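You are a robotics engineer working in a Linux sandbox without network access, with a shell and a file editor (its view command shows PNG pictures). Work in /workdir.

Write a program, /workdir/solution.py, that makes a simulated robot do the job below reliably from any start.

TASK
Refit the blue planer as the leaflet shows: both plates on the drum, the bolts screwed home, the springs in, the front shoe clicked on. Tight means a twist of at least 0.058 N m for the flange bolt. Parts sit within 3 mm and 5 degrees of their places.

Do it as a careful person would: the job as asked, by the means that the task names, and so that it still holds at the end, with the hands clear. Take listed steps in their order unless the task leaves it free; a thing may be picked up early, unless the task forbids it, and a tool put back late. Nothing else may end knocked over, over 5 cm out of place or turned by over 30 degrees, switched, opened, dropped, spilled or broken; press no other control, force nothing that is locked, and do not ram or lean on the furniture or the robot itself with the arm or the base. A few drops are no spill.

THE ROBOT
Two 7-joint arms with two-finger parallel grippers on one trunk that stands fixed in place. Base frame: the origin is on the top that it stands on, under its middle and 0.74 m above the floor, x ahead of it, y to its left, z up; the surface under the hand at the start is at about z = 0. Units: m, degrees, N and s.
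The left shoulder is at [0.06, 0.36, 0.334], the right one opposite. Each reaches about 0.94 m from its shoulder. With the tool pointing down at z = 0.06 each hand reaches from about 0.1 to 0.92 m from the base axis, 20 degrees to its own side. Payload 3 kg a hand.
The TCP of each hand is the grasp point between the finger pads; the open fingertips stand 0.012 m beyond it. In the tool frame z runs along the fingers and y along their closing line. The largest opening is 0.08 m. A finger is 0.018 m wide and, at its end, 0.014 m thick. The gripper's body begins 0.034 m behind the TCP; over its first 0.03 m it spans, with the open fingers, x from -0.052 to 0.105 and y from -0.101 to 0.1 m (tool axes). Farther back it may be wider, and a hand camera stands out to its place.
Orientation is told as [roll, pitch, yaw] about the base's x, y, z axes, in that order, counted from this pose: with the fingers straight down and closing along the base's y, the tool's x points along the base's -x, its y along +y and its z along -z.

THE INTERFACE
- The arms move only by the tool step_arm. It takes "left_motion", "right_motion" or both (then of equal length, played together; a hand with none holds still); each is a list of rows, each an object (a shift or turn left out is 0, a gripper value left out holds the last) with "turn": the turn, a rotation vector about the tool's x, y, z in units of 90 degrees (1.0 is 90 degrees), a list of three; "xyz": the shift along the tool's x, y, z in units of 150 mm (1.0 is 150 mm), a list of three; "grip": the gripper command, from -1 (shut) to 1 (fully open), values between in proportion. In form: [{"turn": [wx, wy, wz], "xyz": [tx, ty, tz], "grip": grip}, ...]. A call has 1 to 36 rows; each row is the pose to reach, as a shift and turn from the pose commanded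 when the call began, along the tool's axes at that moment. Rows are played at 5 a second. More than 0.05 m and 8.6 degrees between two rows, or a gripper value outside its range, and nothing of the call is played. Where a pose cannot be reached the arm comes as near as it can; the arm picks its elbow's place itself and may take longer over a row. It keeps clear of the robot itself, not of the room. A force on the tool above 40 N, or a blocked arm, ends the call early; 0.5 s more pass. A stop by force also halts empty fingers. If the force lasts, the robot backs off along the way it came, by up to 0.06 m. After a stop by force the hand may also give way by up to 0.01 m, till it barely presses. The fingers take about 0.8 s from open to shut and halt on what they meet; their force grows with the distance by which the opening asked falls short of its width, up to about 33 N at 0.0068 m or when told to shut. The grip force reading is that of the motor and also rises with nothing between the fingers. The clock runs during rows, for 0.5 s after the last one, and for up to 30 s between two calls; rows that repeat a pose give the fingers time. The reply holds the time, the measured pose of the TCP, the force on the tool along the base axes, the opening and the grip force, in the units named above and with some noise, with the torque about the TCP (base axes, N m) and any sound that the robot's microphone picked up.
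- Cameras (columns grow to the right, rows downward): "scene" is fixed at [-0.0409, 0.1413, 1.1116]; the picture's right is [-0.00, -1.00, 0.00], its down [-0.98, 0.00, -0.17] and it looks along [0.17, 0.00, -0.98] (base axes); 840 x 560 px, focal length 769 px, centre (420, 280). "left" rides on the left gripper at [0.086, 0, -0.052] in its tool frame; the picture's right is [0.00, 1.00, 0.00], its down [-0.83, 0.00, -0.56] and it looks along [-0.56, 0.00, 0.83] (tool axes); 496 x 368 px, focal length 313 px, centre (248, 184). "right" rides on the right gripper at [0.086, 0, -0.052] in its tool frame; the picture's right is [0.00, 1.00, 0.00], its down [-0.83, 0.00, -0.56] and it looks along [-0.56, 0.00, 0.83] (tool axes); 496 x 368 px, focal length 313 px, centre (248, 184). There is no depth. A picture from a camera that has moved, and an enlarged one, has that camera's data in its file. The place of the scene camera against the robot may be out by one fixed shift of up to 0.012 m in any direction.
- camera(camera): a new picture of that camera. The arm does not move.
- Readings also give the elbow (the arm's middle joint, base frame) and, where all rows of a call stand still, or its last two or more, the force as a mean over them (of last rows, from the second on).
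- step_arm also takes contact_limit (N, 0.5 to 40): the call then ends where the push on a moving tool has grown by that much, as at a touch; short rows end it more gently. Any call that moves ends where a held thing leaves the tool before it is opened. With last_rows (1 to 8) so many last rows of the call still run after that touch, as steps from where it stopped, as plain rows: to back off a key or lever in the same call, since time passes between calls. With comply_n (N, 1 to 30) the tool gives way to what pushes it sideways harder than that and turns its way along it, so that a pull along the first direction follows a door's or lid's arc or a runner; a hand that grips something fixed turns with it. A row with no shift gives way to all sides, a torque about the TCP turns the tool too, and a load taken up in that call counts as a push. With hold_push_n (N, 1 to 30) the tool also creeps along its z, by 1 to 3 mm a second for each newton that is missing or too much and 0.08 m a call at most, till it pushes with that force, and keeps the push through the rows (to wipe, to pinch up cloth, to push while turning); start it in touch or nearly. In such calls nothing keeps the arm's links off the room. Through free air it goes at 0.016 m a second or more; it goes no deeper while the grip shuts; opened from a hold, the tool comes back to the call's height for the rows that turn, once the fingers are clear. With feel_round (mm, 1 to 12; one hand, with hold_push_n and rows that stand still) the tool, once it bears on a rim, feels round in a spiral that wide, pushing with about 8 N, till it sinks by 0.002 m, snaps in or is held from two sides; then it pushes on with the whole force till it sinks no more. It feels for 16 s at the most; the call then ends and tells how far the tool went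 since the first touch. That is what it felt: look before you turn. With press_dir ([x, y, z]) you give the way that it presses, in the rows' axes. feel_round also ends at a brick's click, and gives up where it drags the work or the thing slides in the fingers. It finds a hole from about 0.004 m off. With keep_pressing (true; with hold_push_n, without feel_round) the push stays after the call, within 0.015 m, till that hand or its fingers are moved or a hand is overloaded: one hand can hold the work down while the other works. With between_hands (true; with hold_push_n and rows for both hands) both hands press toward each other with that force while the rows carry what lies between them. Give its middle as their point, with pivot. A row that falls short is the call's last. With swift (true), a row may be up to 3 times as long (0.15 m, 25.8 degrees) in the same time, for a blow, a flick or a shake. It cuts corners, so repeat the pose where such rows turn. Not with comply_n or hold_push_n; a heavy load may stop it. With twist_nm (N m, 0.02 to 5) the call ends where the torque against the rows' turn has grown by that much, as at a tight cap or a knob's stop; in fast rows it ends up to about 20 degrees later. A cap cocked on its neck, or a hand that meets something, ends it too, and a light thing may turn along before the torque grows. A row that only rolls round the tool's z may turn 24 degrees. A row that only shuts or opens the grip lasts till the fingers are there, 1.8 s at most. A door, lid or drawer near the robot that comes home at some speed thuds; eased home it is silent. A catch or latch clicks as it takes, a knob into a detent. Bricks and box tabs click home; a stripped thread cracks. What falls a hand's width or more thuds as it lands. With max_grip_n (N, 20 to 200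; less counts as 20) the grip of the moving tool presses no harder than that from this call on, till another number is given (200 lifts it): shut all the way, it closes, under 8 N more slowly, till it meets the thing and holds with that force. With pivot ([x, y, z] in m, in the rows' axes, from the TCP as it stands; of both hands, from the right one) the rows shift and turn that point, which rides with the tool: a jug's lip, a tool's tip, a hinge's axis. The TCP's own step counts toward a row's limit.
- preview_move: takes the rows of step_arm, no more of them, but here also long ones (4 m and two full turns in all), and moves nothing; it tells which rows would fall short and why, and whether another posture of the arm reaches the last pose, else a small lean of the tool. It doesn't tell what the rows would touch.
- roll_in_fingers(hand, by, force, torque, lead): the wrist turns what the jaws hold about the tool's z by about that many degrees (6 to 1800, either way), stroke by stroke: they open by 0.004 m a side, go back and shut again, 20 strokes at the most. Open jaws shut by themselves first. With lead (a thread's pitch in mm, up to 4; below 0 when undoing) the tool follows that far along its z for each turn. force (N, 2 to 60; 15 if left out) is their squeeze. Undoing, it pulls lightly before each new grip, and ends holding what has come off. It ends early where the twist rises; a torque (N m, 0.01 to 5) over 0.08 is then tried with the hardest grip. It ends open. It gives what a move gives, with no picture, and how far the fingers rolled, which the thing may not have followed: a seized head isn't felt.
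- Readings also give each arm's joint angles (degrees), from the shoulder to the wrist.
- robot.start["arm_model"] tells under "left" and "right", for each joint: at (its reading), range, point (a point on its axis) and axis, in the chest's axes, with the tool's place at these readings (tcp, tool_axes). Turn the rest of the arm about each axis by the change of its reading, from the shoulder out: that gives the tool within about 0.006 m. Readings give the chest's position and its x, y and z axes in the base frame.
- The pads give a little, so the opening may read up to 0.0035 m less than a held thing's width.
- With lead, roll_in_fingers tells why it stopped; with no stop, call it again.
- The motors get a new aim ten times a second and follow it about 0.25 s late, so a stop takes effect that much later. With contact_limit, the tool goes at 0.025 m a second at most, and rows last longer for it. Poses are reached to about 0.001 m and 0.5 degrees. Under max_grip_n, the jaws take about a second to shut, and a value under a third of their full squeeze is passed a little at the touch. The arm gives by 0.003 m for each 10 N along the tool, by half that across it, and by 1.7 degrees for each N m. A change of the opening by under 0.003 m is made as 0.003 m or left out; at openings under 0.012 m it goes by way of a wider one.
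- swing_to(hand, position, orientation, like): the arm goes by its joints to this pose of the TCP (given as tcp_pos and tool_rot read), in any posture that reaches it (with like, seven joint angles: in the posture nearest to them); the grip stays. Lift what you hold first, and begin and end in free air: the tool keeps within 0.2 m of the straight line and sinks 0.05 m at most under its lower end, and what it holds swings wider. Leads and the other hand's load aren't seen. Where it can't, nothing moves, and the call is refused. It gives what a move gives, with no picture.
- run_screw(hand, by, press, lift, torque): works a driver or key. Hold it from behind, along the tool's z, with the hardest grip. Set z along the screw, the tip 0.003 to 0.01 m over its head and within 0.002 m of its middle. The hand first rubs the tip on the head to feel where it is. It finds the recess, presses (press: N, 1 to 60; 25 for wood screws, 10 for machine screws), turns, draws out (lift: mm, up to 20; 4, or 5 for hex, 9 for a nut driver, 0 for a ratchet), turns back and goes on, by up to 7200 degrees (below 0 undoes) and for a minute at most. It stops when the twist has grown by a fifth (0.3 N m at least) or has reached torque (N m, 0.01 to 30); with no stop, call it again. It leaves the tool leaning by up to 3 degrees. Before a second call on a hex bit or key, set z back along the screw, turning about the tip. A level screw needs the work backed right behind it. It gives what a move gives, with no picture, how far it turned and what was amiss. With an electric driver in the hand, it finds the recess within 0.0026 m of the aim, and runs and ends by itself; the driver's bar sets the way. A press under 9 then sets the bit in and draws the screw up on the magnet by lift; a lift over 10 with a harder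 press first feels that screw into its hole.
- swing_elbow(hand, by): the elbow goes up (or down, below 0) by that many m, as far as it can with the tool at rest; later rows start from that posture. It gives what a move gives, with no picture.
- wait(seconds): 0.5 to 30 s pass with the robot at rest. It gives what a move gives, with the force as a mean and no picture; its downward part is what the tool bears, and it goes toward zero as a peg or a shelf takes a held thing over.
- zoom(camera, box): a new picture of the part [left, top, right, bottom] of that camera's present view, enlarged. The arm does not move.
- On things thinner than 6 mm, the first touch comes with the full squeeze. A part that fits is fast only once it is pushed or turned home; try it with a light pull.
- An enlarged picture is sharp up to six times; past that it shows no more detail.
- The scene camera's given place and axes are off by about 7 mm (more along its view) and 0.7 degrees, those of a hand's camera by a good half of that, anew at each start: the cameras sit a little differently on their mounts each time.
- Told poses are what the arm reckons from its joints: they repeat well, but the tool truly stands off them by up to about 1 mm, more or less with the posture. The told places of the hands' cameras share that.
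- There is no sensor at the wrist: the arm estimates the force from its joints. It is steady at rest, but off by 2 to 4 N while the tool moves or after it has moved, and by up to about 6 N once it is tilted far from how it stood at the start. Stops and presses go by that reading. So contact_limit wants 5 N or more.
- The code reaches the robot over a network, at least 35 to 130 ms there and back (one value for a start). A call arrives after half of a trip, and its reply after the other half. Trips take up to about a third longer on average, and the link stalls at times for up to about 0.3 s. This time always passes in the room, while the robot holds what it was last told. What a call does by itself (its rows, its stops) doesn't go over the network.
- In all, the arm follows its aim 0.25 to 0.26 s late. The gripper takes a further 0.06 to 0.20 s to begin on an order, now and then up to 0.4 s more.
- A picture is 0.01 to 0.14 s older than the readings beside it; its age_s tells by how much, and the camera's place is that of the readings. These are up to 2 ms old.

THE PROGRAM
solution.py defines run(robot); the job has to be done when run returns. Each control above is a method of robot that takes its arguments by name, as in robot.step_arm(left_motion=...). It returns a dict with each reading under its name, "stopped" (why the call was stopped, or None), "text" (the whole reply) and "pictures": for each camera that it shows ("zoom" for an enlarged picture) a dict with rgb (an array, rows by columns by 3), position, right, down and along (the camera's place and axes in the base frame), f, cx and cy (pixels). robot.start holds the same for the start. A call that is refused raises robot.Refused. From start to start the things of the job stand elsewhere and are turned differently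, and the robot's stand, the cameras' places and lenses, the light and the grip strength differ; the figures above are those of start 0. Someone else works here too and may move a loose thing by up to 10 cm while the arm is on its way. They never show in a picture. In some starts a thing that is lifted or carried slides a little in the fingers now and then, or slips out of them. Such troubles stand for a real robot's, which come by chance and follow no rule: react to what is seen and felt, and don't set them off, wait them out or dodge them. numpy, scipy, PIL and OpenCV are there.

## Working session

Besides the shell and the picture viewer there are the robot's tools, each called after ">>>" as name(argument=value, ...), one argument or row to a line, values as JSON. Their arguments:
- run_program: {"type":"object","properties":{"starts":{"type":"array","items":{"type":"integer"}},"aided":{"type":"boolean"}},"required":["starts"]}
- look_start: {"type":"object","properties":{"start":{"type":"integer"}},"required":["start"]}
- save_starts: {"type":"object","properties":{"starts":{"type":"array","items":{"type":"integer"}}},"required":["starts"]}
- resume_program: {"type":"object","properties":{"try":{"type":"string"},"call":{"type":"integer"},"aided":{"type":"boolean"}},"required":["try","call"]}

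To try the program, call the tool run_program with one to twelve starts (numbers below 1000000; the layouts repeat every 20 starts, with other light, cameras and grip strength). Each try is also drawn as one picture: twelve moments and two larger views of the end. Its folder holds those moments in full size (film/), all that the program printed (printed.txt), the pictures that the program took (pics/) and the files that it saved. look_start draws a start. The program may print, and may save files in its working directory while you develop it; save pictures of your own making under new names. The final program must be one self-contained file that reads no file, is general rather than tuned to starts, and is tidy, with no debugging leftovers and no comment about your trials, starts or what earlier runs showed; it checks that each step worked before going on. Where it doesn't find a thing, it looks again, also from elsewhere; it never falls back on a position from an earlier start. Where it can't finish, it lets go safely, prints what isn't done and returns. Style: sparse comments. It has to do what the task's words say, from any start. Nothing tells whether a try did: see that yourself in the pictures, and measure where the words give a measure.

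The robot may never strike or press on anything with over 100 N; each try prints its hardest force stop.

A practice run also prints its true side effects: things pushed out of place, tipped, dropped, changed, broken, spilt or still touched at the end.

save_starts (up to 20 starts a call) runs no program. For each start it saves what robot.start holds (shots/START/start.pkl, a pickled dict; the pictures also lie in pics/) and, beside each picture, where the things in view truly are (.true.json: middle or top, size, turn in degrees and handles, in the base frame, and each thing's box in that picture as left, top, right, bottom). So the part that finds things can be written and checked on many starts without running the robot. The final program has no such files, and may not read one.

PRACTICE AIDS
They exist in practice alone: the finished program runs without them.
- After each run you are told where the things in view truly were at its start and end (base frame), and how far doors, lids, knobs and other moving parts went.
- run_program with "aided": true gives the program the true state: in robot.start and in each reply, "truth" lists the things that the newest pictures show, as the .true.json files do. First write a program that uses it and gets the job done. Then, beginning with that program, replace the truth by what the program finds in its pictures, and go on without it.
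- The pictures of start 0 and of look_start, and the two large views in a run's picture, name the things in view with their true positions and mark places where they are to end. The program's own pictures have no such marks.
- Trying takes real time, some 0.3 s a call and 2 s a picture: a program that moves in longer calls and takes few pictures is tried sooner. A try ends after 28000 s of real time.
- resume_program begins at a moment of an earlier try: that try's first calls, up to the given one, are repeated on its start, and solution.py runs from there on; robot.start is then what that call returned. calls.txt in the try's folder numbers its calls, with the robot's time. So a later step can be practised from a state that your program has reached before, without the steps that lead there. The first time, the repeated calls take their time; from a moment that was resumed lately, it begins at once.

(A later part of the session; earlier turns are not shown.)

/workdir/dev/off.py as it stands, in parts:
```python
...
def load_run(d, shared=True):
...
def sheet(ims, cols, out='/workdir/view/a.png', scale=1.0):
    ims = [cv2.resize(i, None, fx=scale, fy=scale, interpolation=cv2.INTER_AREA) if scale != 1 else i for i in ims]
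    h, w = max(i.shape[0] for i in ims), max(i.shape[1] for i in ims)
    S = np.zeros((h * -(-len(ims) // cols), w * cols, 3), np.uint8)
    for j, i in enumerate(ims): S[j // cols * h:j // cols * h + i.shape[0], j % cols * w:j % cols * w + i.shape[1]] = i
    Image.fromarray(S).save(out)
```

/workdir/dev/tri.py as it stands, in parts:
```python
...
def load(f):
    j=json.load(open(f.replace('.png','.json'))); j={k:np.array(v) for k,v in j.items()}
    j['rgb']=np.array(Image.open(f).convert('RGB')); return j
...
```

View /workdir/view/a.png

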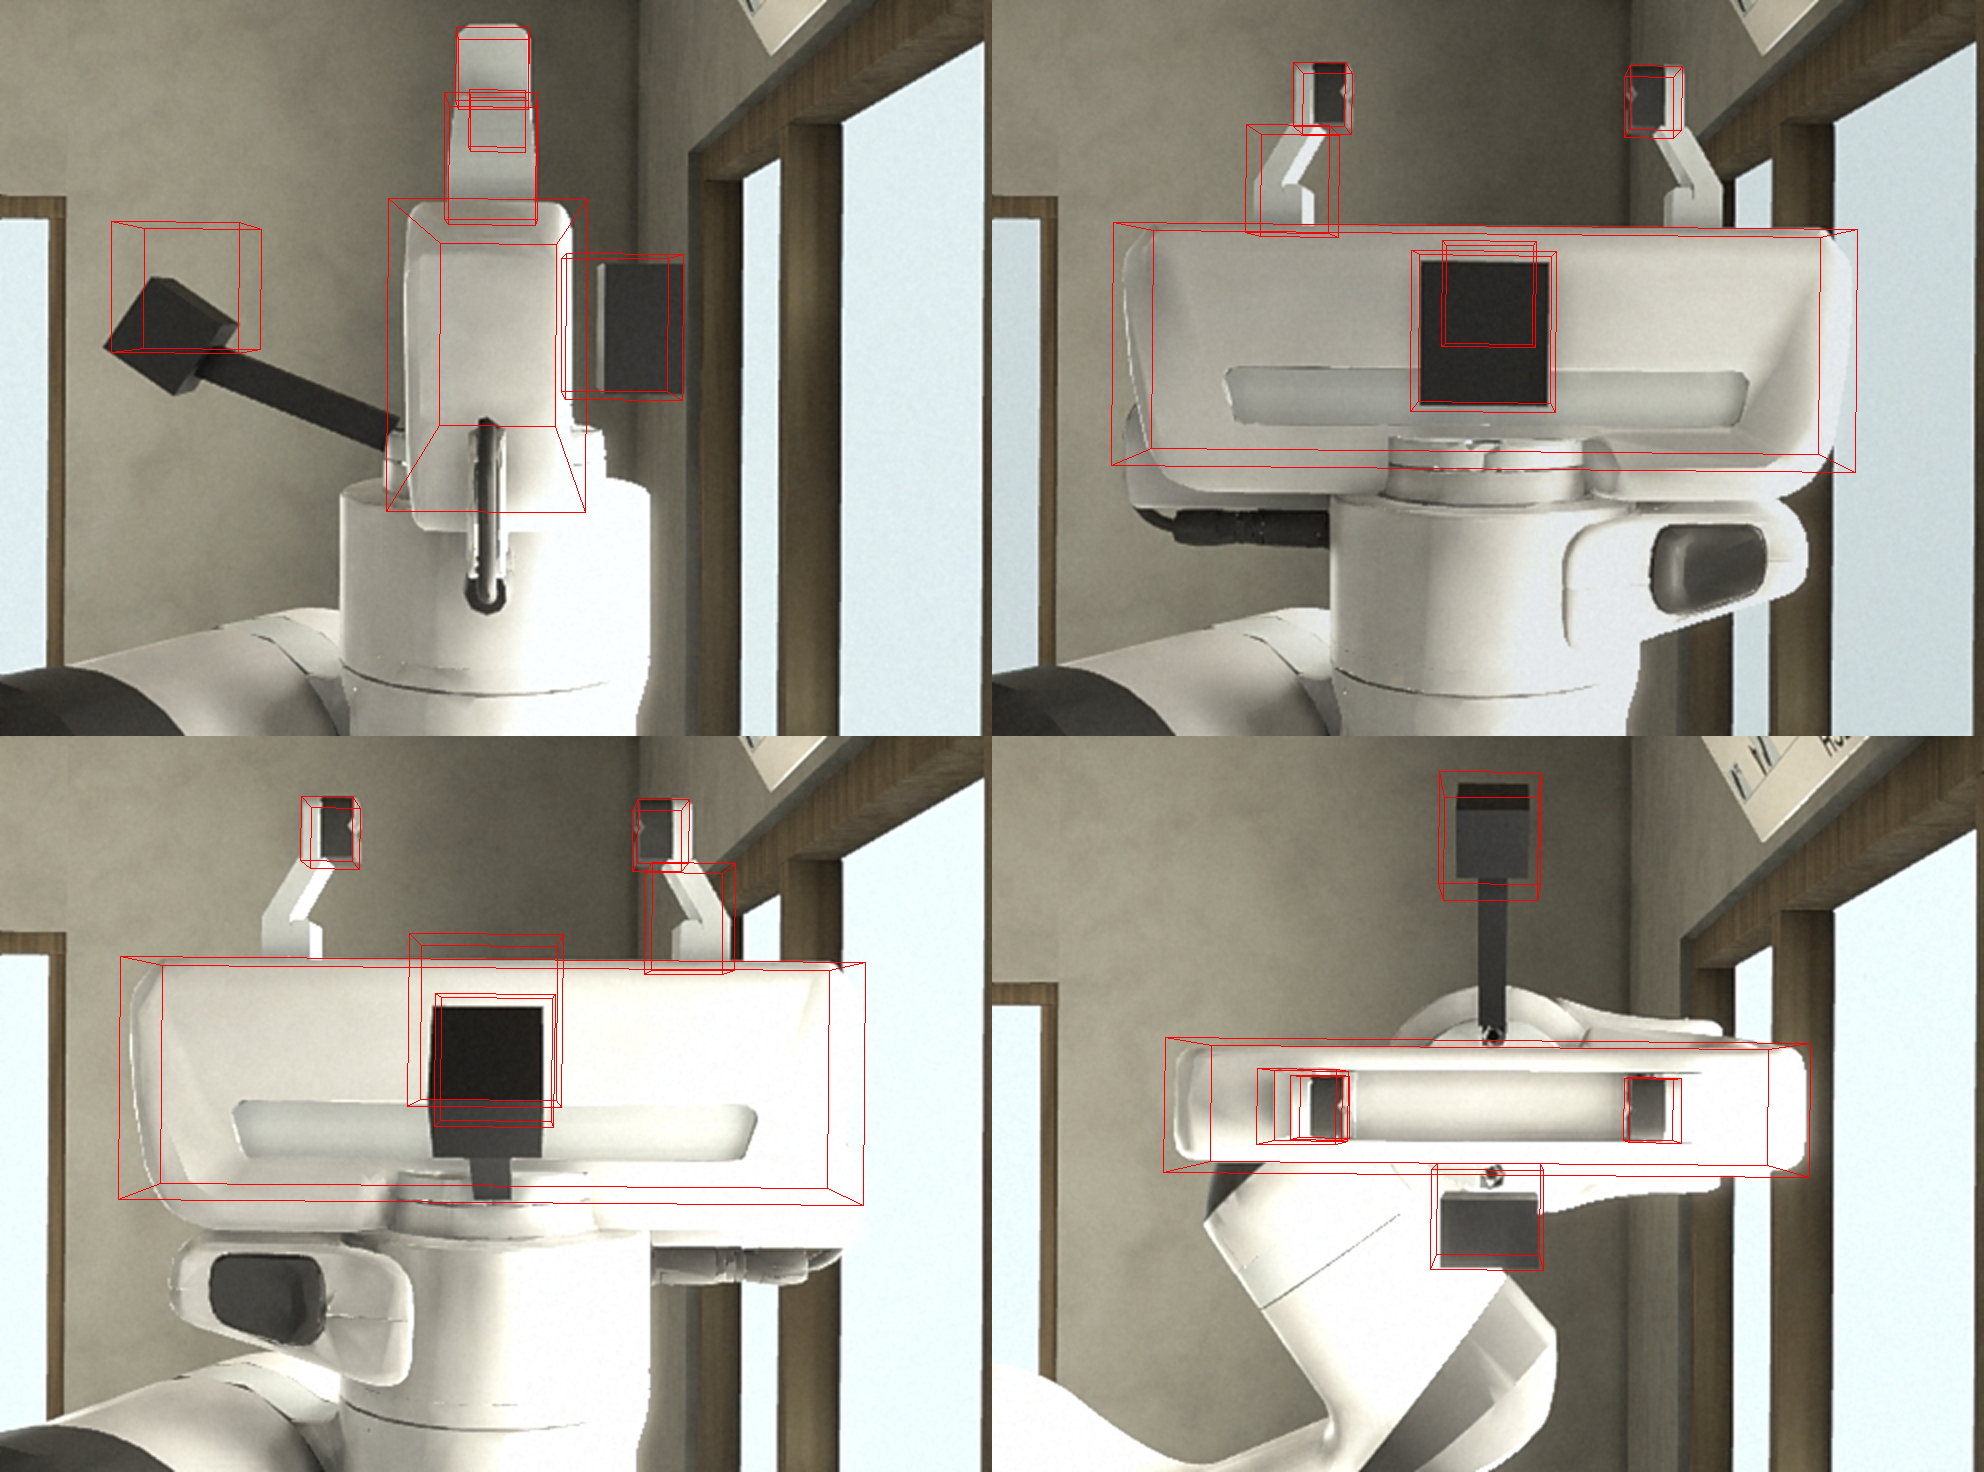

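```bash
cd /workdir && python3 -c "
import json
for t in json.load(open('shots/0/pics/000_scene.true.json'))['things']: print(t)" | cut -c1-420; cat > dev/t_tiles.py <<'EOF'
from off import *
ims=[]
for s in (0,3,5,7):
    vs=load_run('runs/010_start%d'%s)
    for i in (6,7,8,12,13): ims.append(vs[i].rgb)
sheet(ims,5,scale=0.8)
EOF
python3 dev/t_tiles.py
```

```text
{'name': 'setting plate', 'centre': [0.144, 0.2, 0.021], 'size': [0.024, 0.079, 0.002], 'yaw': -90.0, 'tilt': 0, 'foot_top_z': [0.02, 0.023], 'box': [374, 257, 390, 311]}
{'name': 'drum clamp plate', 'centre': [0.144, 0.148, 0.022], 'size': [0.027, 0.079, 0.004], 'yaw': -90.0, 'tilt': 0, 'foot_top_z': [0.02, 0.024], 'box': [408, 256, 427, 310]}
{'name': 'shoe spring', 'centre': [0.147, -0.101, 0.014], 'size': [0.014, 0.014, 0.017], 'yaw': -87.0, 'tilt': 0, 'foot_top_z': [0.006, 0.023], 'box': [582, 274, 593, 285]}
{'name': 'shoe spring', 'centre': [0.163, -0.071, 0.014], 'size': [0.014, 0.014, 0.017], 'yaw': -90.0, 'tilt': 0, 'foot_top_z': [0.006, 0.023], 'box': [561, 264, 572, 275]}
{'name': 'flange bolt', 'centre': [0.091, 0.134, 0.007], 'size': [0.014, 0.014, 0.018], 'yaw': -62.0, 'tilt': 102, 'foot_top_z': [-0.004, 0.019], 'box': [422, 314, 434, 327]}
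{'name': 'flange bolt', 'centre': [0.161, 0.105, 0.022], 'size': [0.014, 0.014, 0.018], 'yaw': -90.0, 'tilt': 0, 'foot_top_z': [0.013, 0.031], 'box': [442, 266, 452, 276]}
{'name': 'flange bolt', 'centre': [0.146, 0.081, 0.022], 'size': [0.014, 0.014, 0.018], 'yaw': -90.0, 'tilt': 0, 'foot_top_z': [0.013, 0.031], 'box': [459, 276, 468, 286]}
{'name': 'front shoe', 'centre': [0.14, -0.2, 0.014], 'size': [0.058, 0.081, 0.033], 'yaw': -84.0, 'tilt': 42, 'foot_top_z': [-0.018, 0.045], 'box': [642, 254, 680, 310]}
{'name': 'planer leaflet', 'centre': [0.477, 0.329, 0.133], 'size': [0.42, 0.193, 0.265], 'yaw': -83.0, 'tilt': 0, 'foot_top_z': [0.0, 0.265], 'box': [125, 0, 441, 151]}
```

View /workdir/view/a.png

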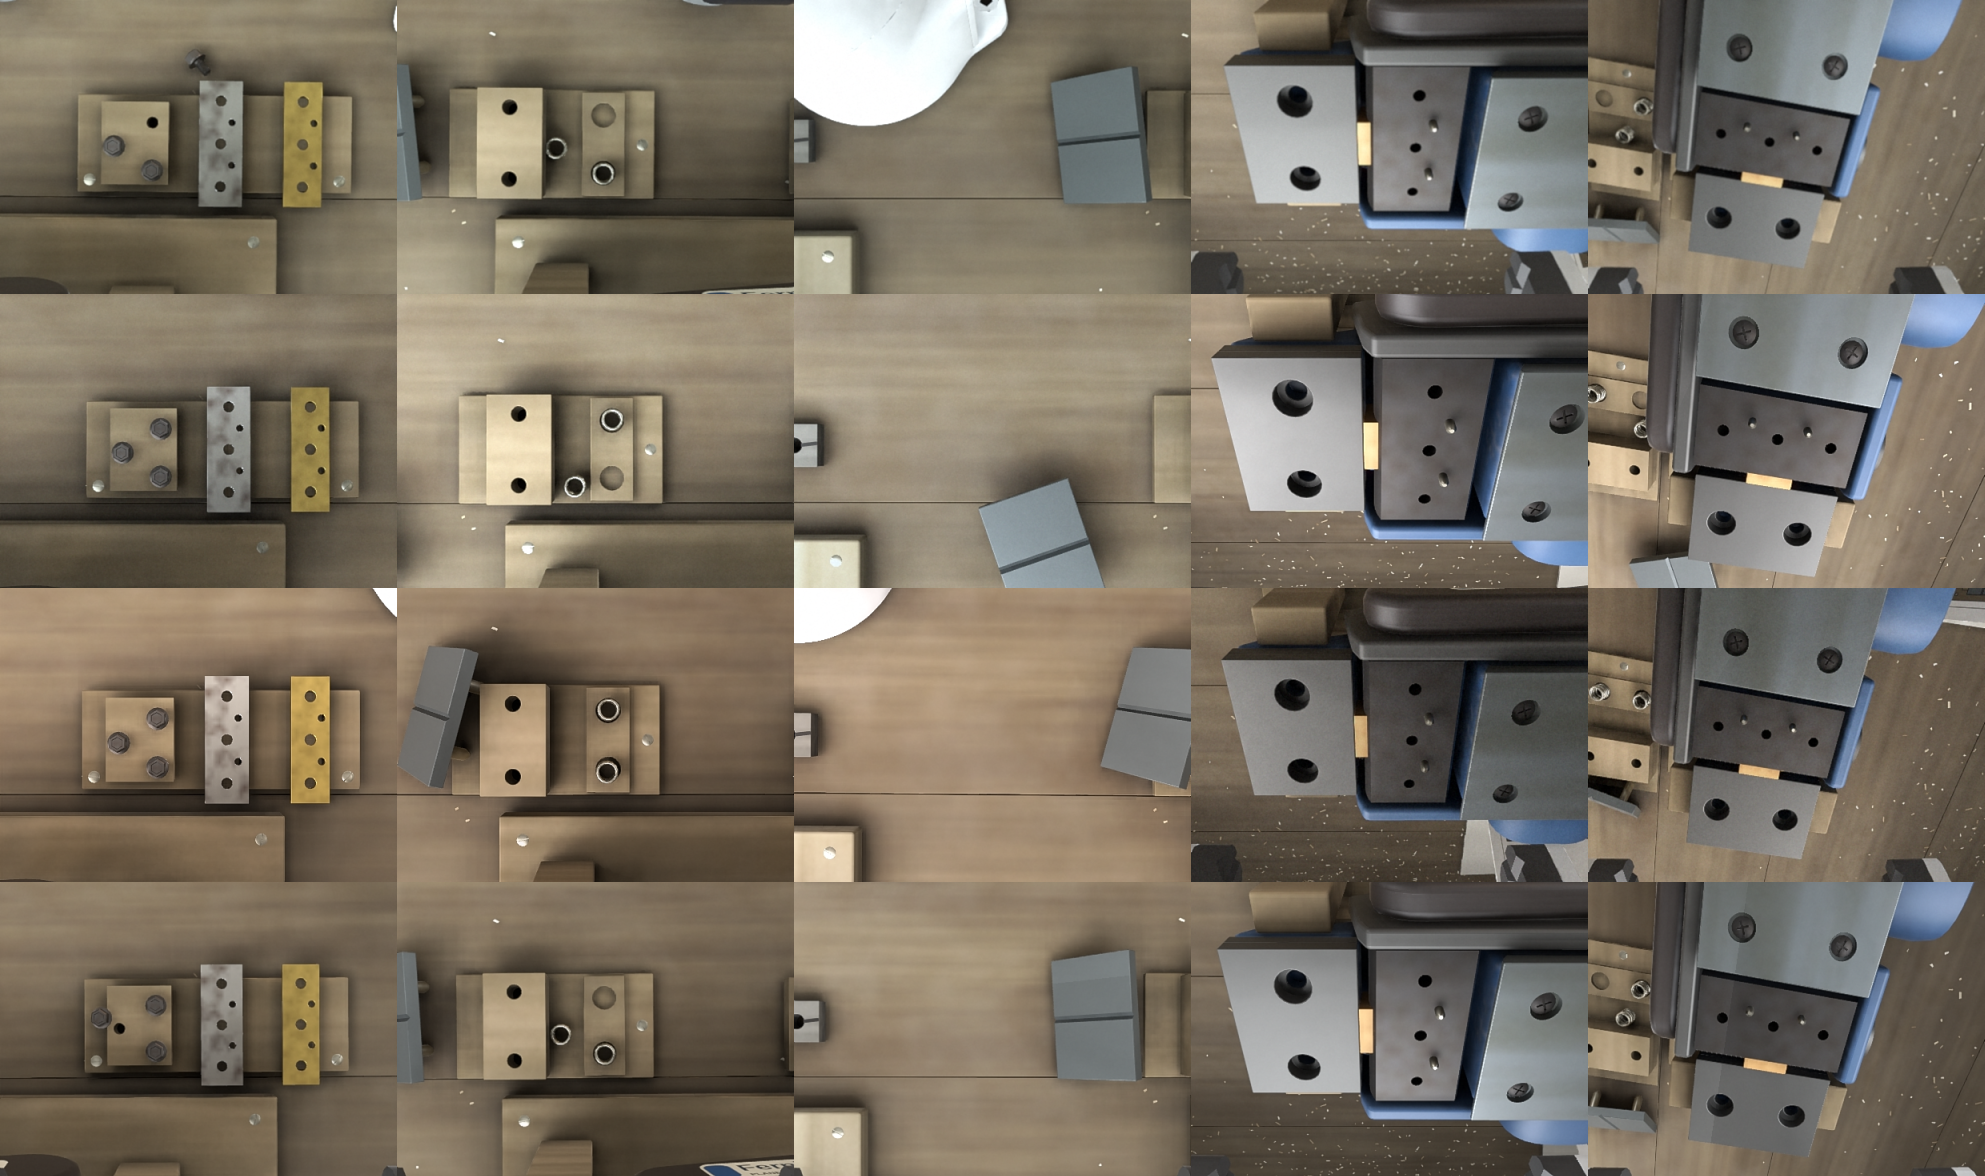

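```bash
cd /workdir && for d in 013_start1 016_start14 020_start14 021_start14 022_start14 023_start14; do echo $d $(ls runs/$d/pics/*.png | xargs -n1 basename); done; python3 - <<'EOF'
import glob,sys
sys.path.insert(0,'dev')
from off import *
fs=[]
for d in '013_start1 016_start14 020_start14 021_start14 022_start14 023_start14'.split():
    fs+=[f for f in sorted(glob.glob(f'runs/{d}/pics/*.png')) if '000_' not in f]
ims=[]
for f in fs:
    im=np.array(Image.open(f).convert('RGB')); cv2.putText(im,f[5:8]+' '+os.path.basename(f)[:3],(4,18),0,.6,(255,255,0),2); ims.append(im)
print(len(ims)); sheet(ims[:30],6,scale=0.66)
EOF
```

```text
013_start1 000_left.png 000_right.png 000_scene.png 010_zoom.png 013_zoom.png 016_zoom.png 018_zoom.png 020_zoom.png 023_zoom.png 026_zoom.png 035_zoom.png
016_start14 049_zoom.png 051_zoom.png 053_zoom.png 057_zoom.png 061_zoom.png 063_zoom.png 066_zoom.png 070_zoom.png 074_zoom.png 078_zoom.png
020_start14 095_zoom.png 103_zoom.png 105_zoom.png 108_zoom.png
021_start14 114_zoom.png 118_zoom.png 124_zoom.png 127_zoom.png 130_zoom.png
022_start14 143_zoom.png 149_zoom.png 156_zoom.png
023_start14 161_zoom.png 167_zoom.png 170_zoom.png 173_zoom.png 176_zoom.png 179_zoom.png 183_zoom.png 186_zoom.png 189_zoom.png
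39
```

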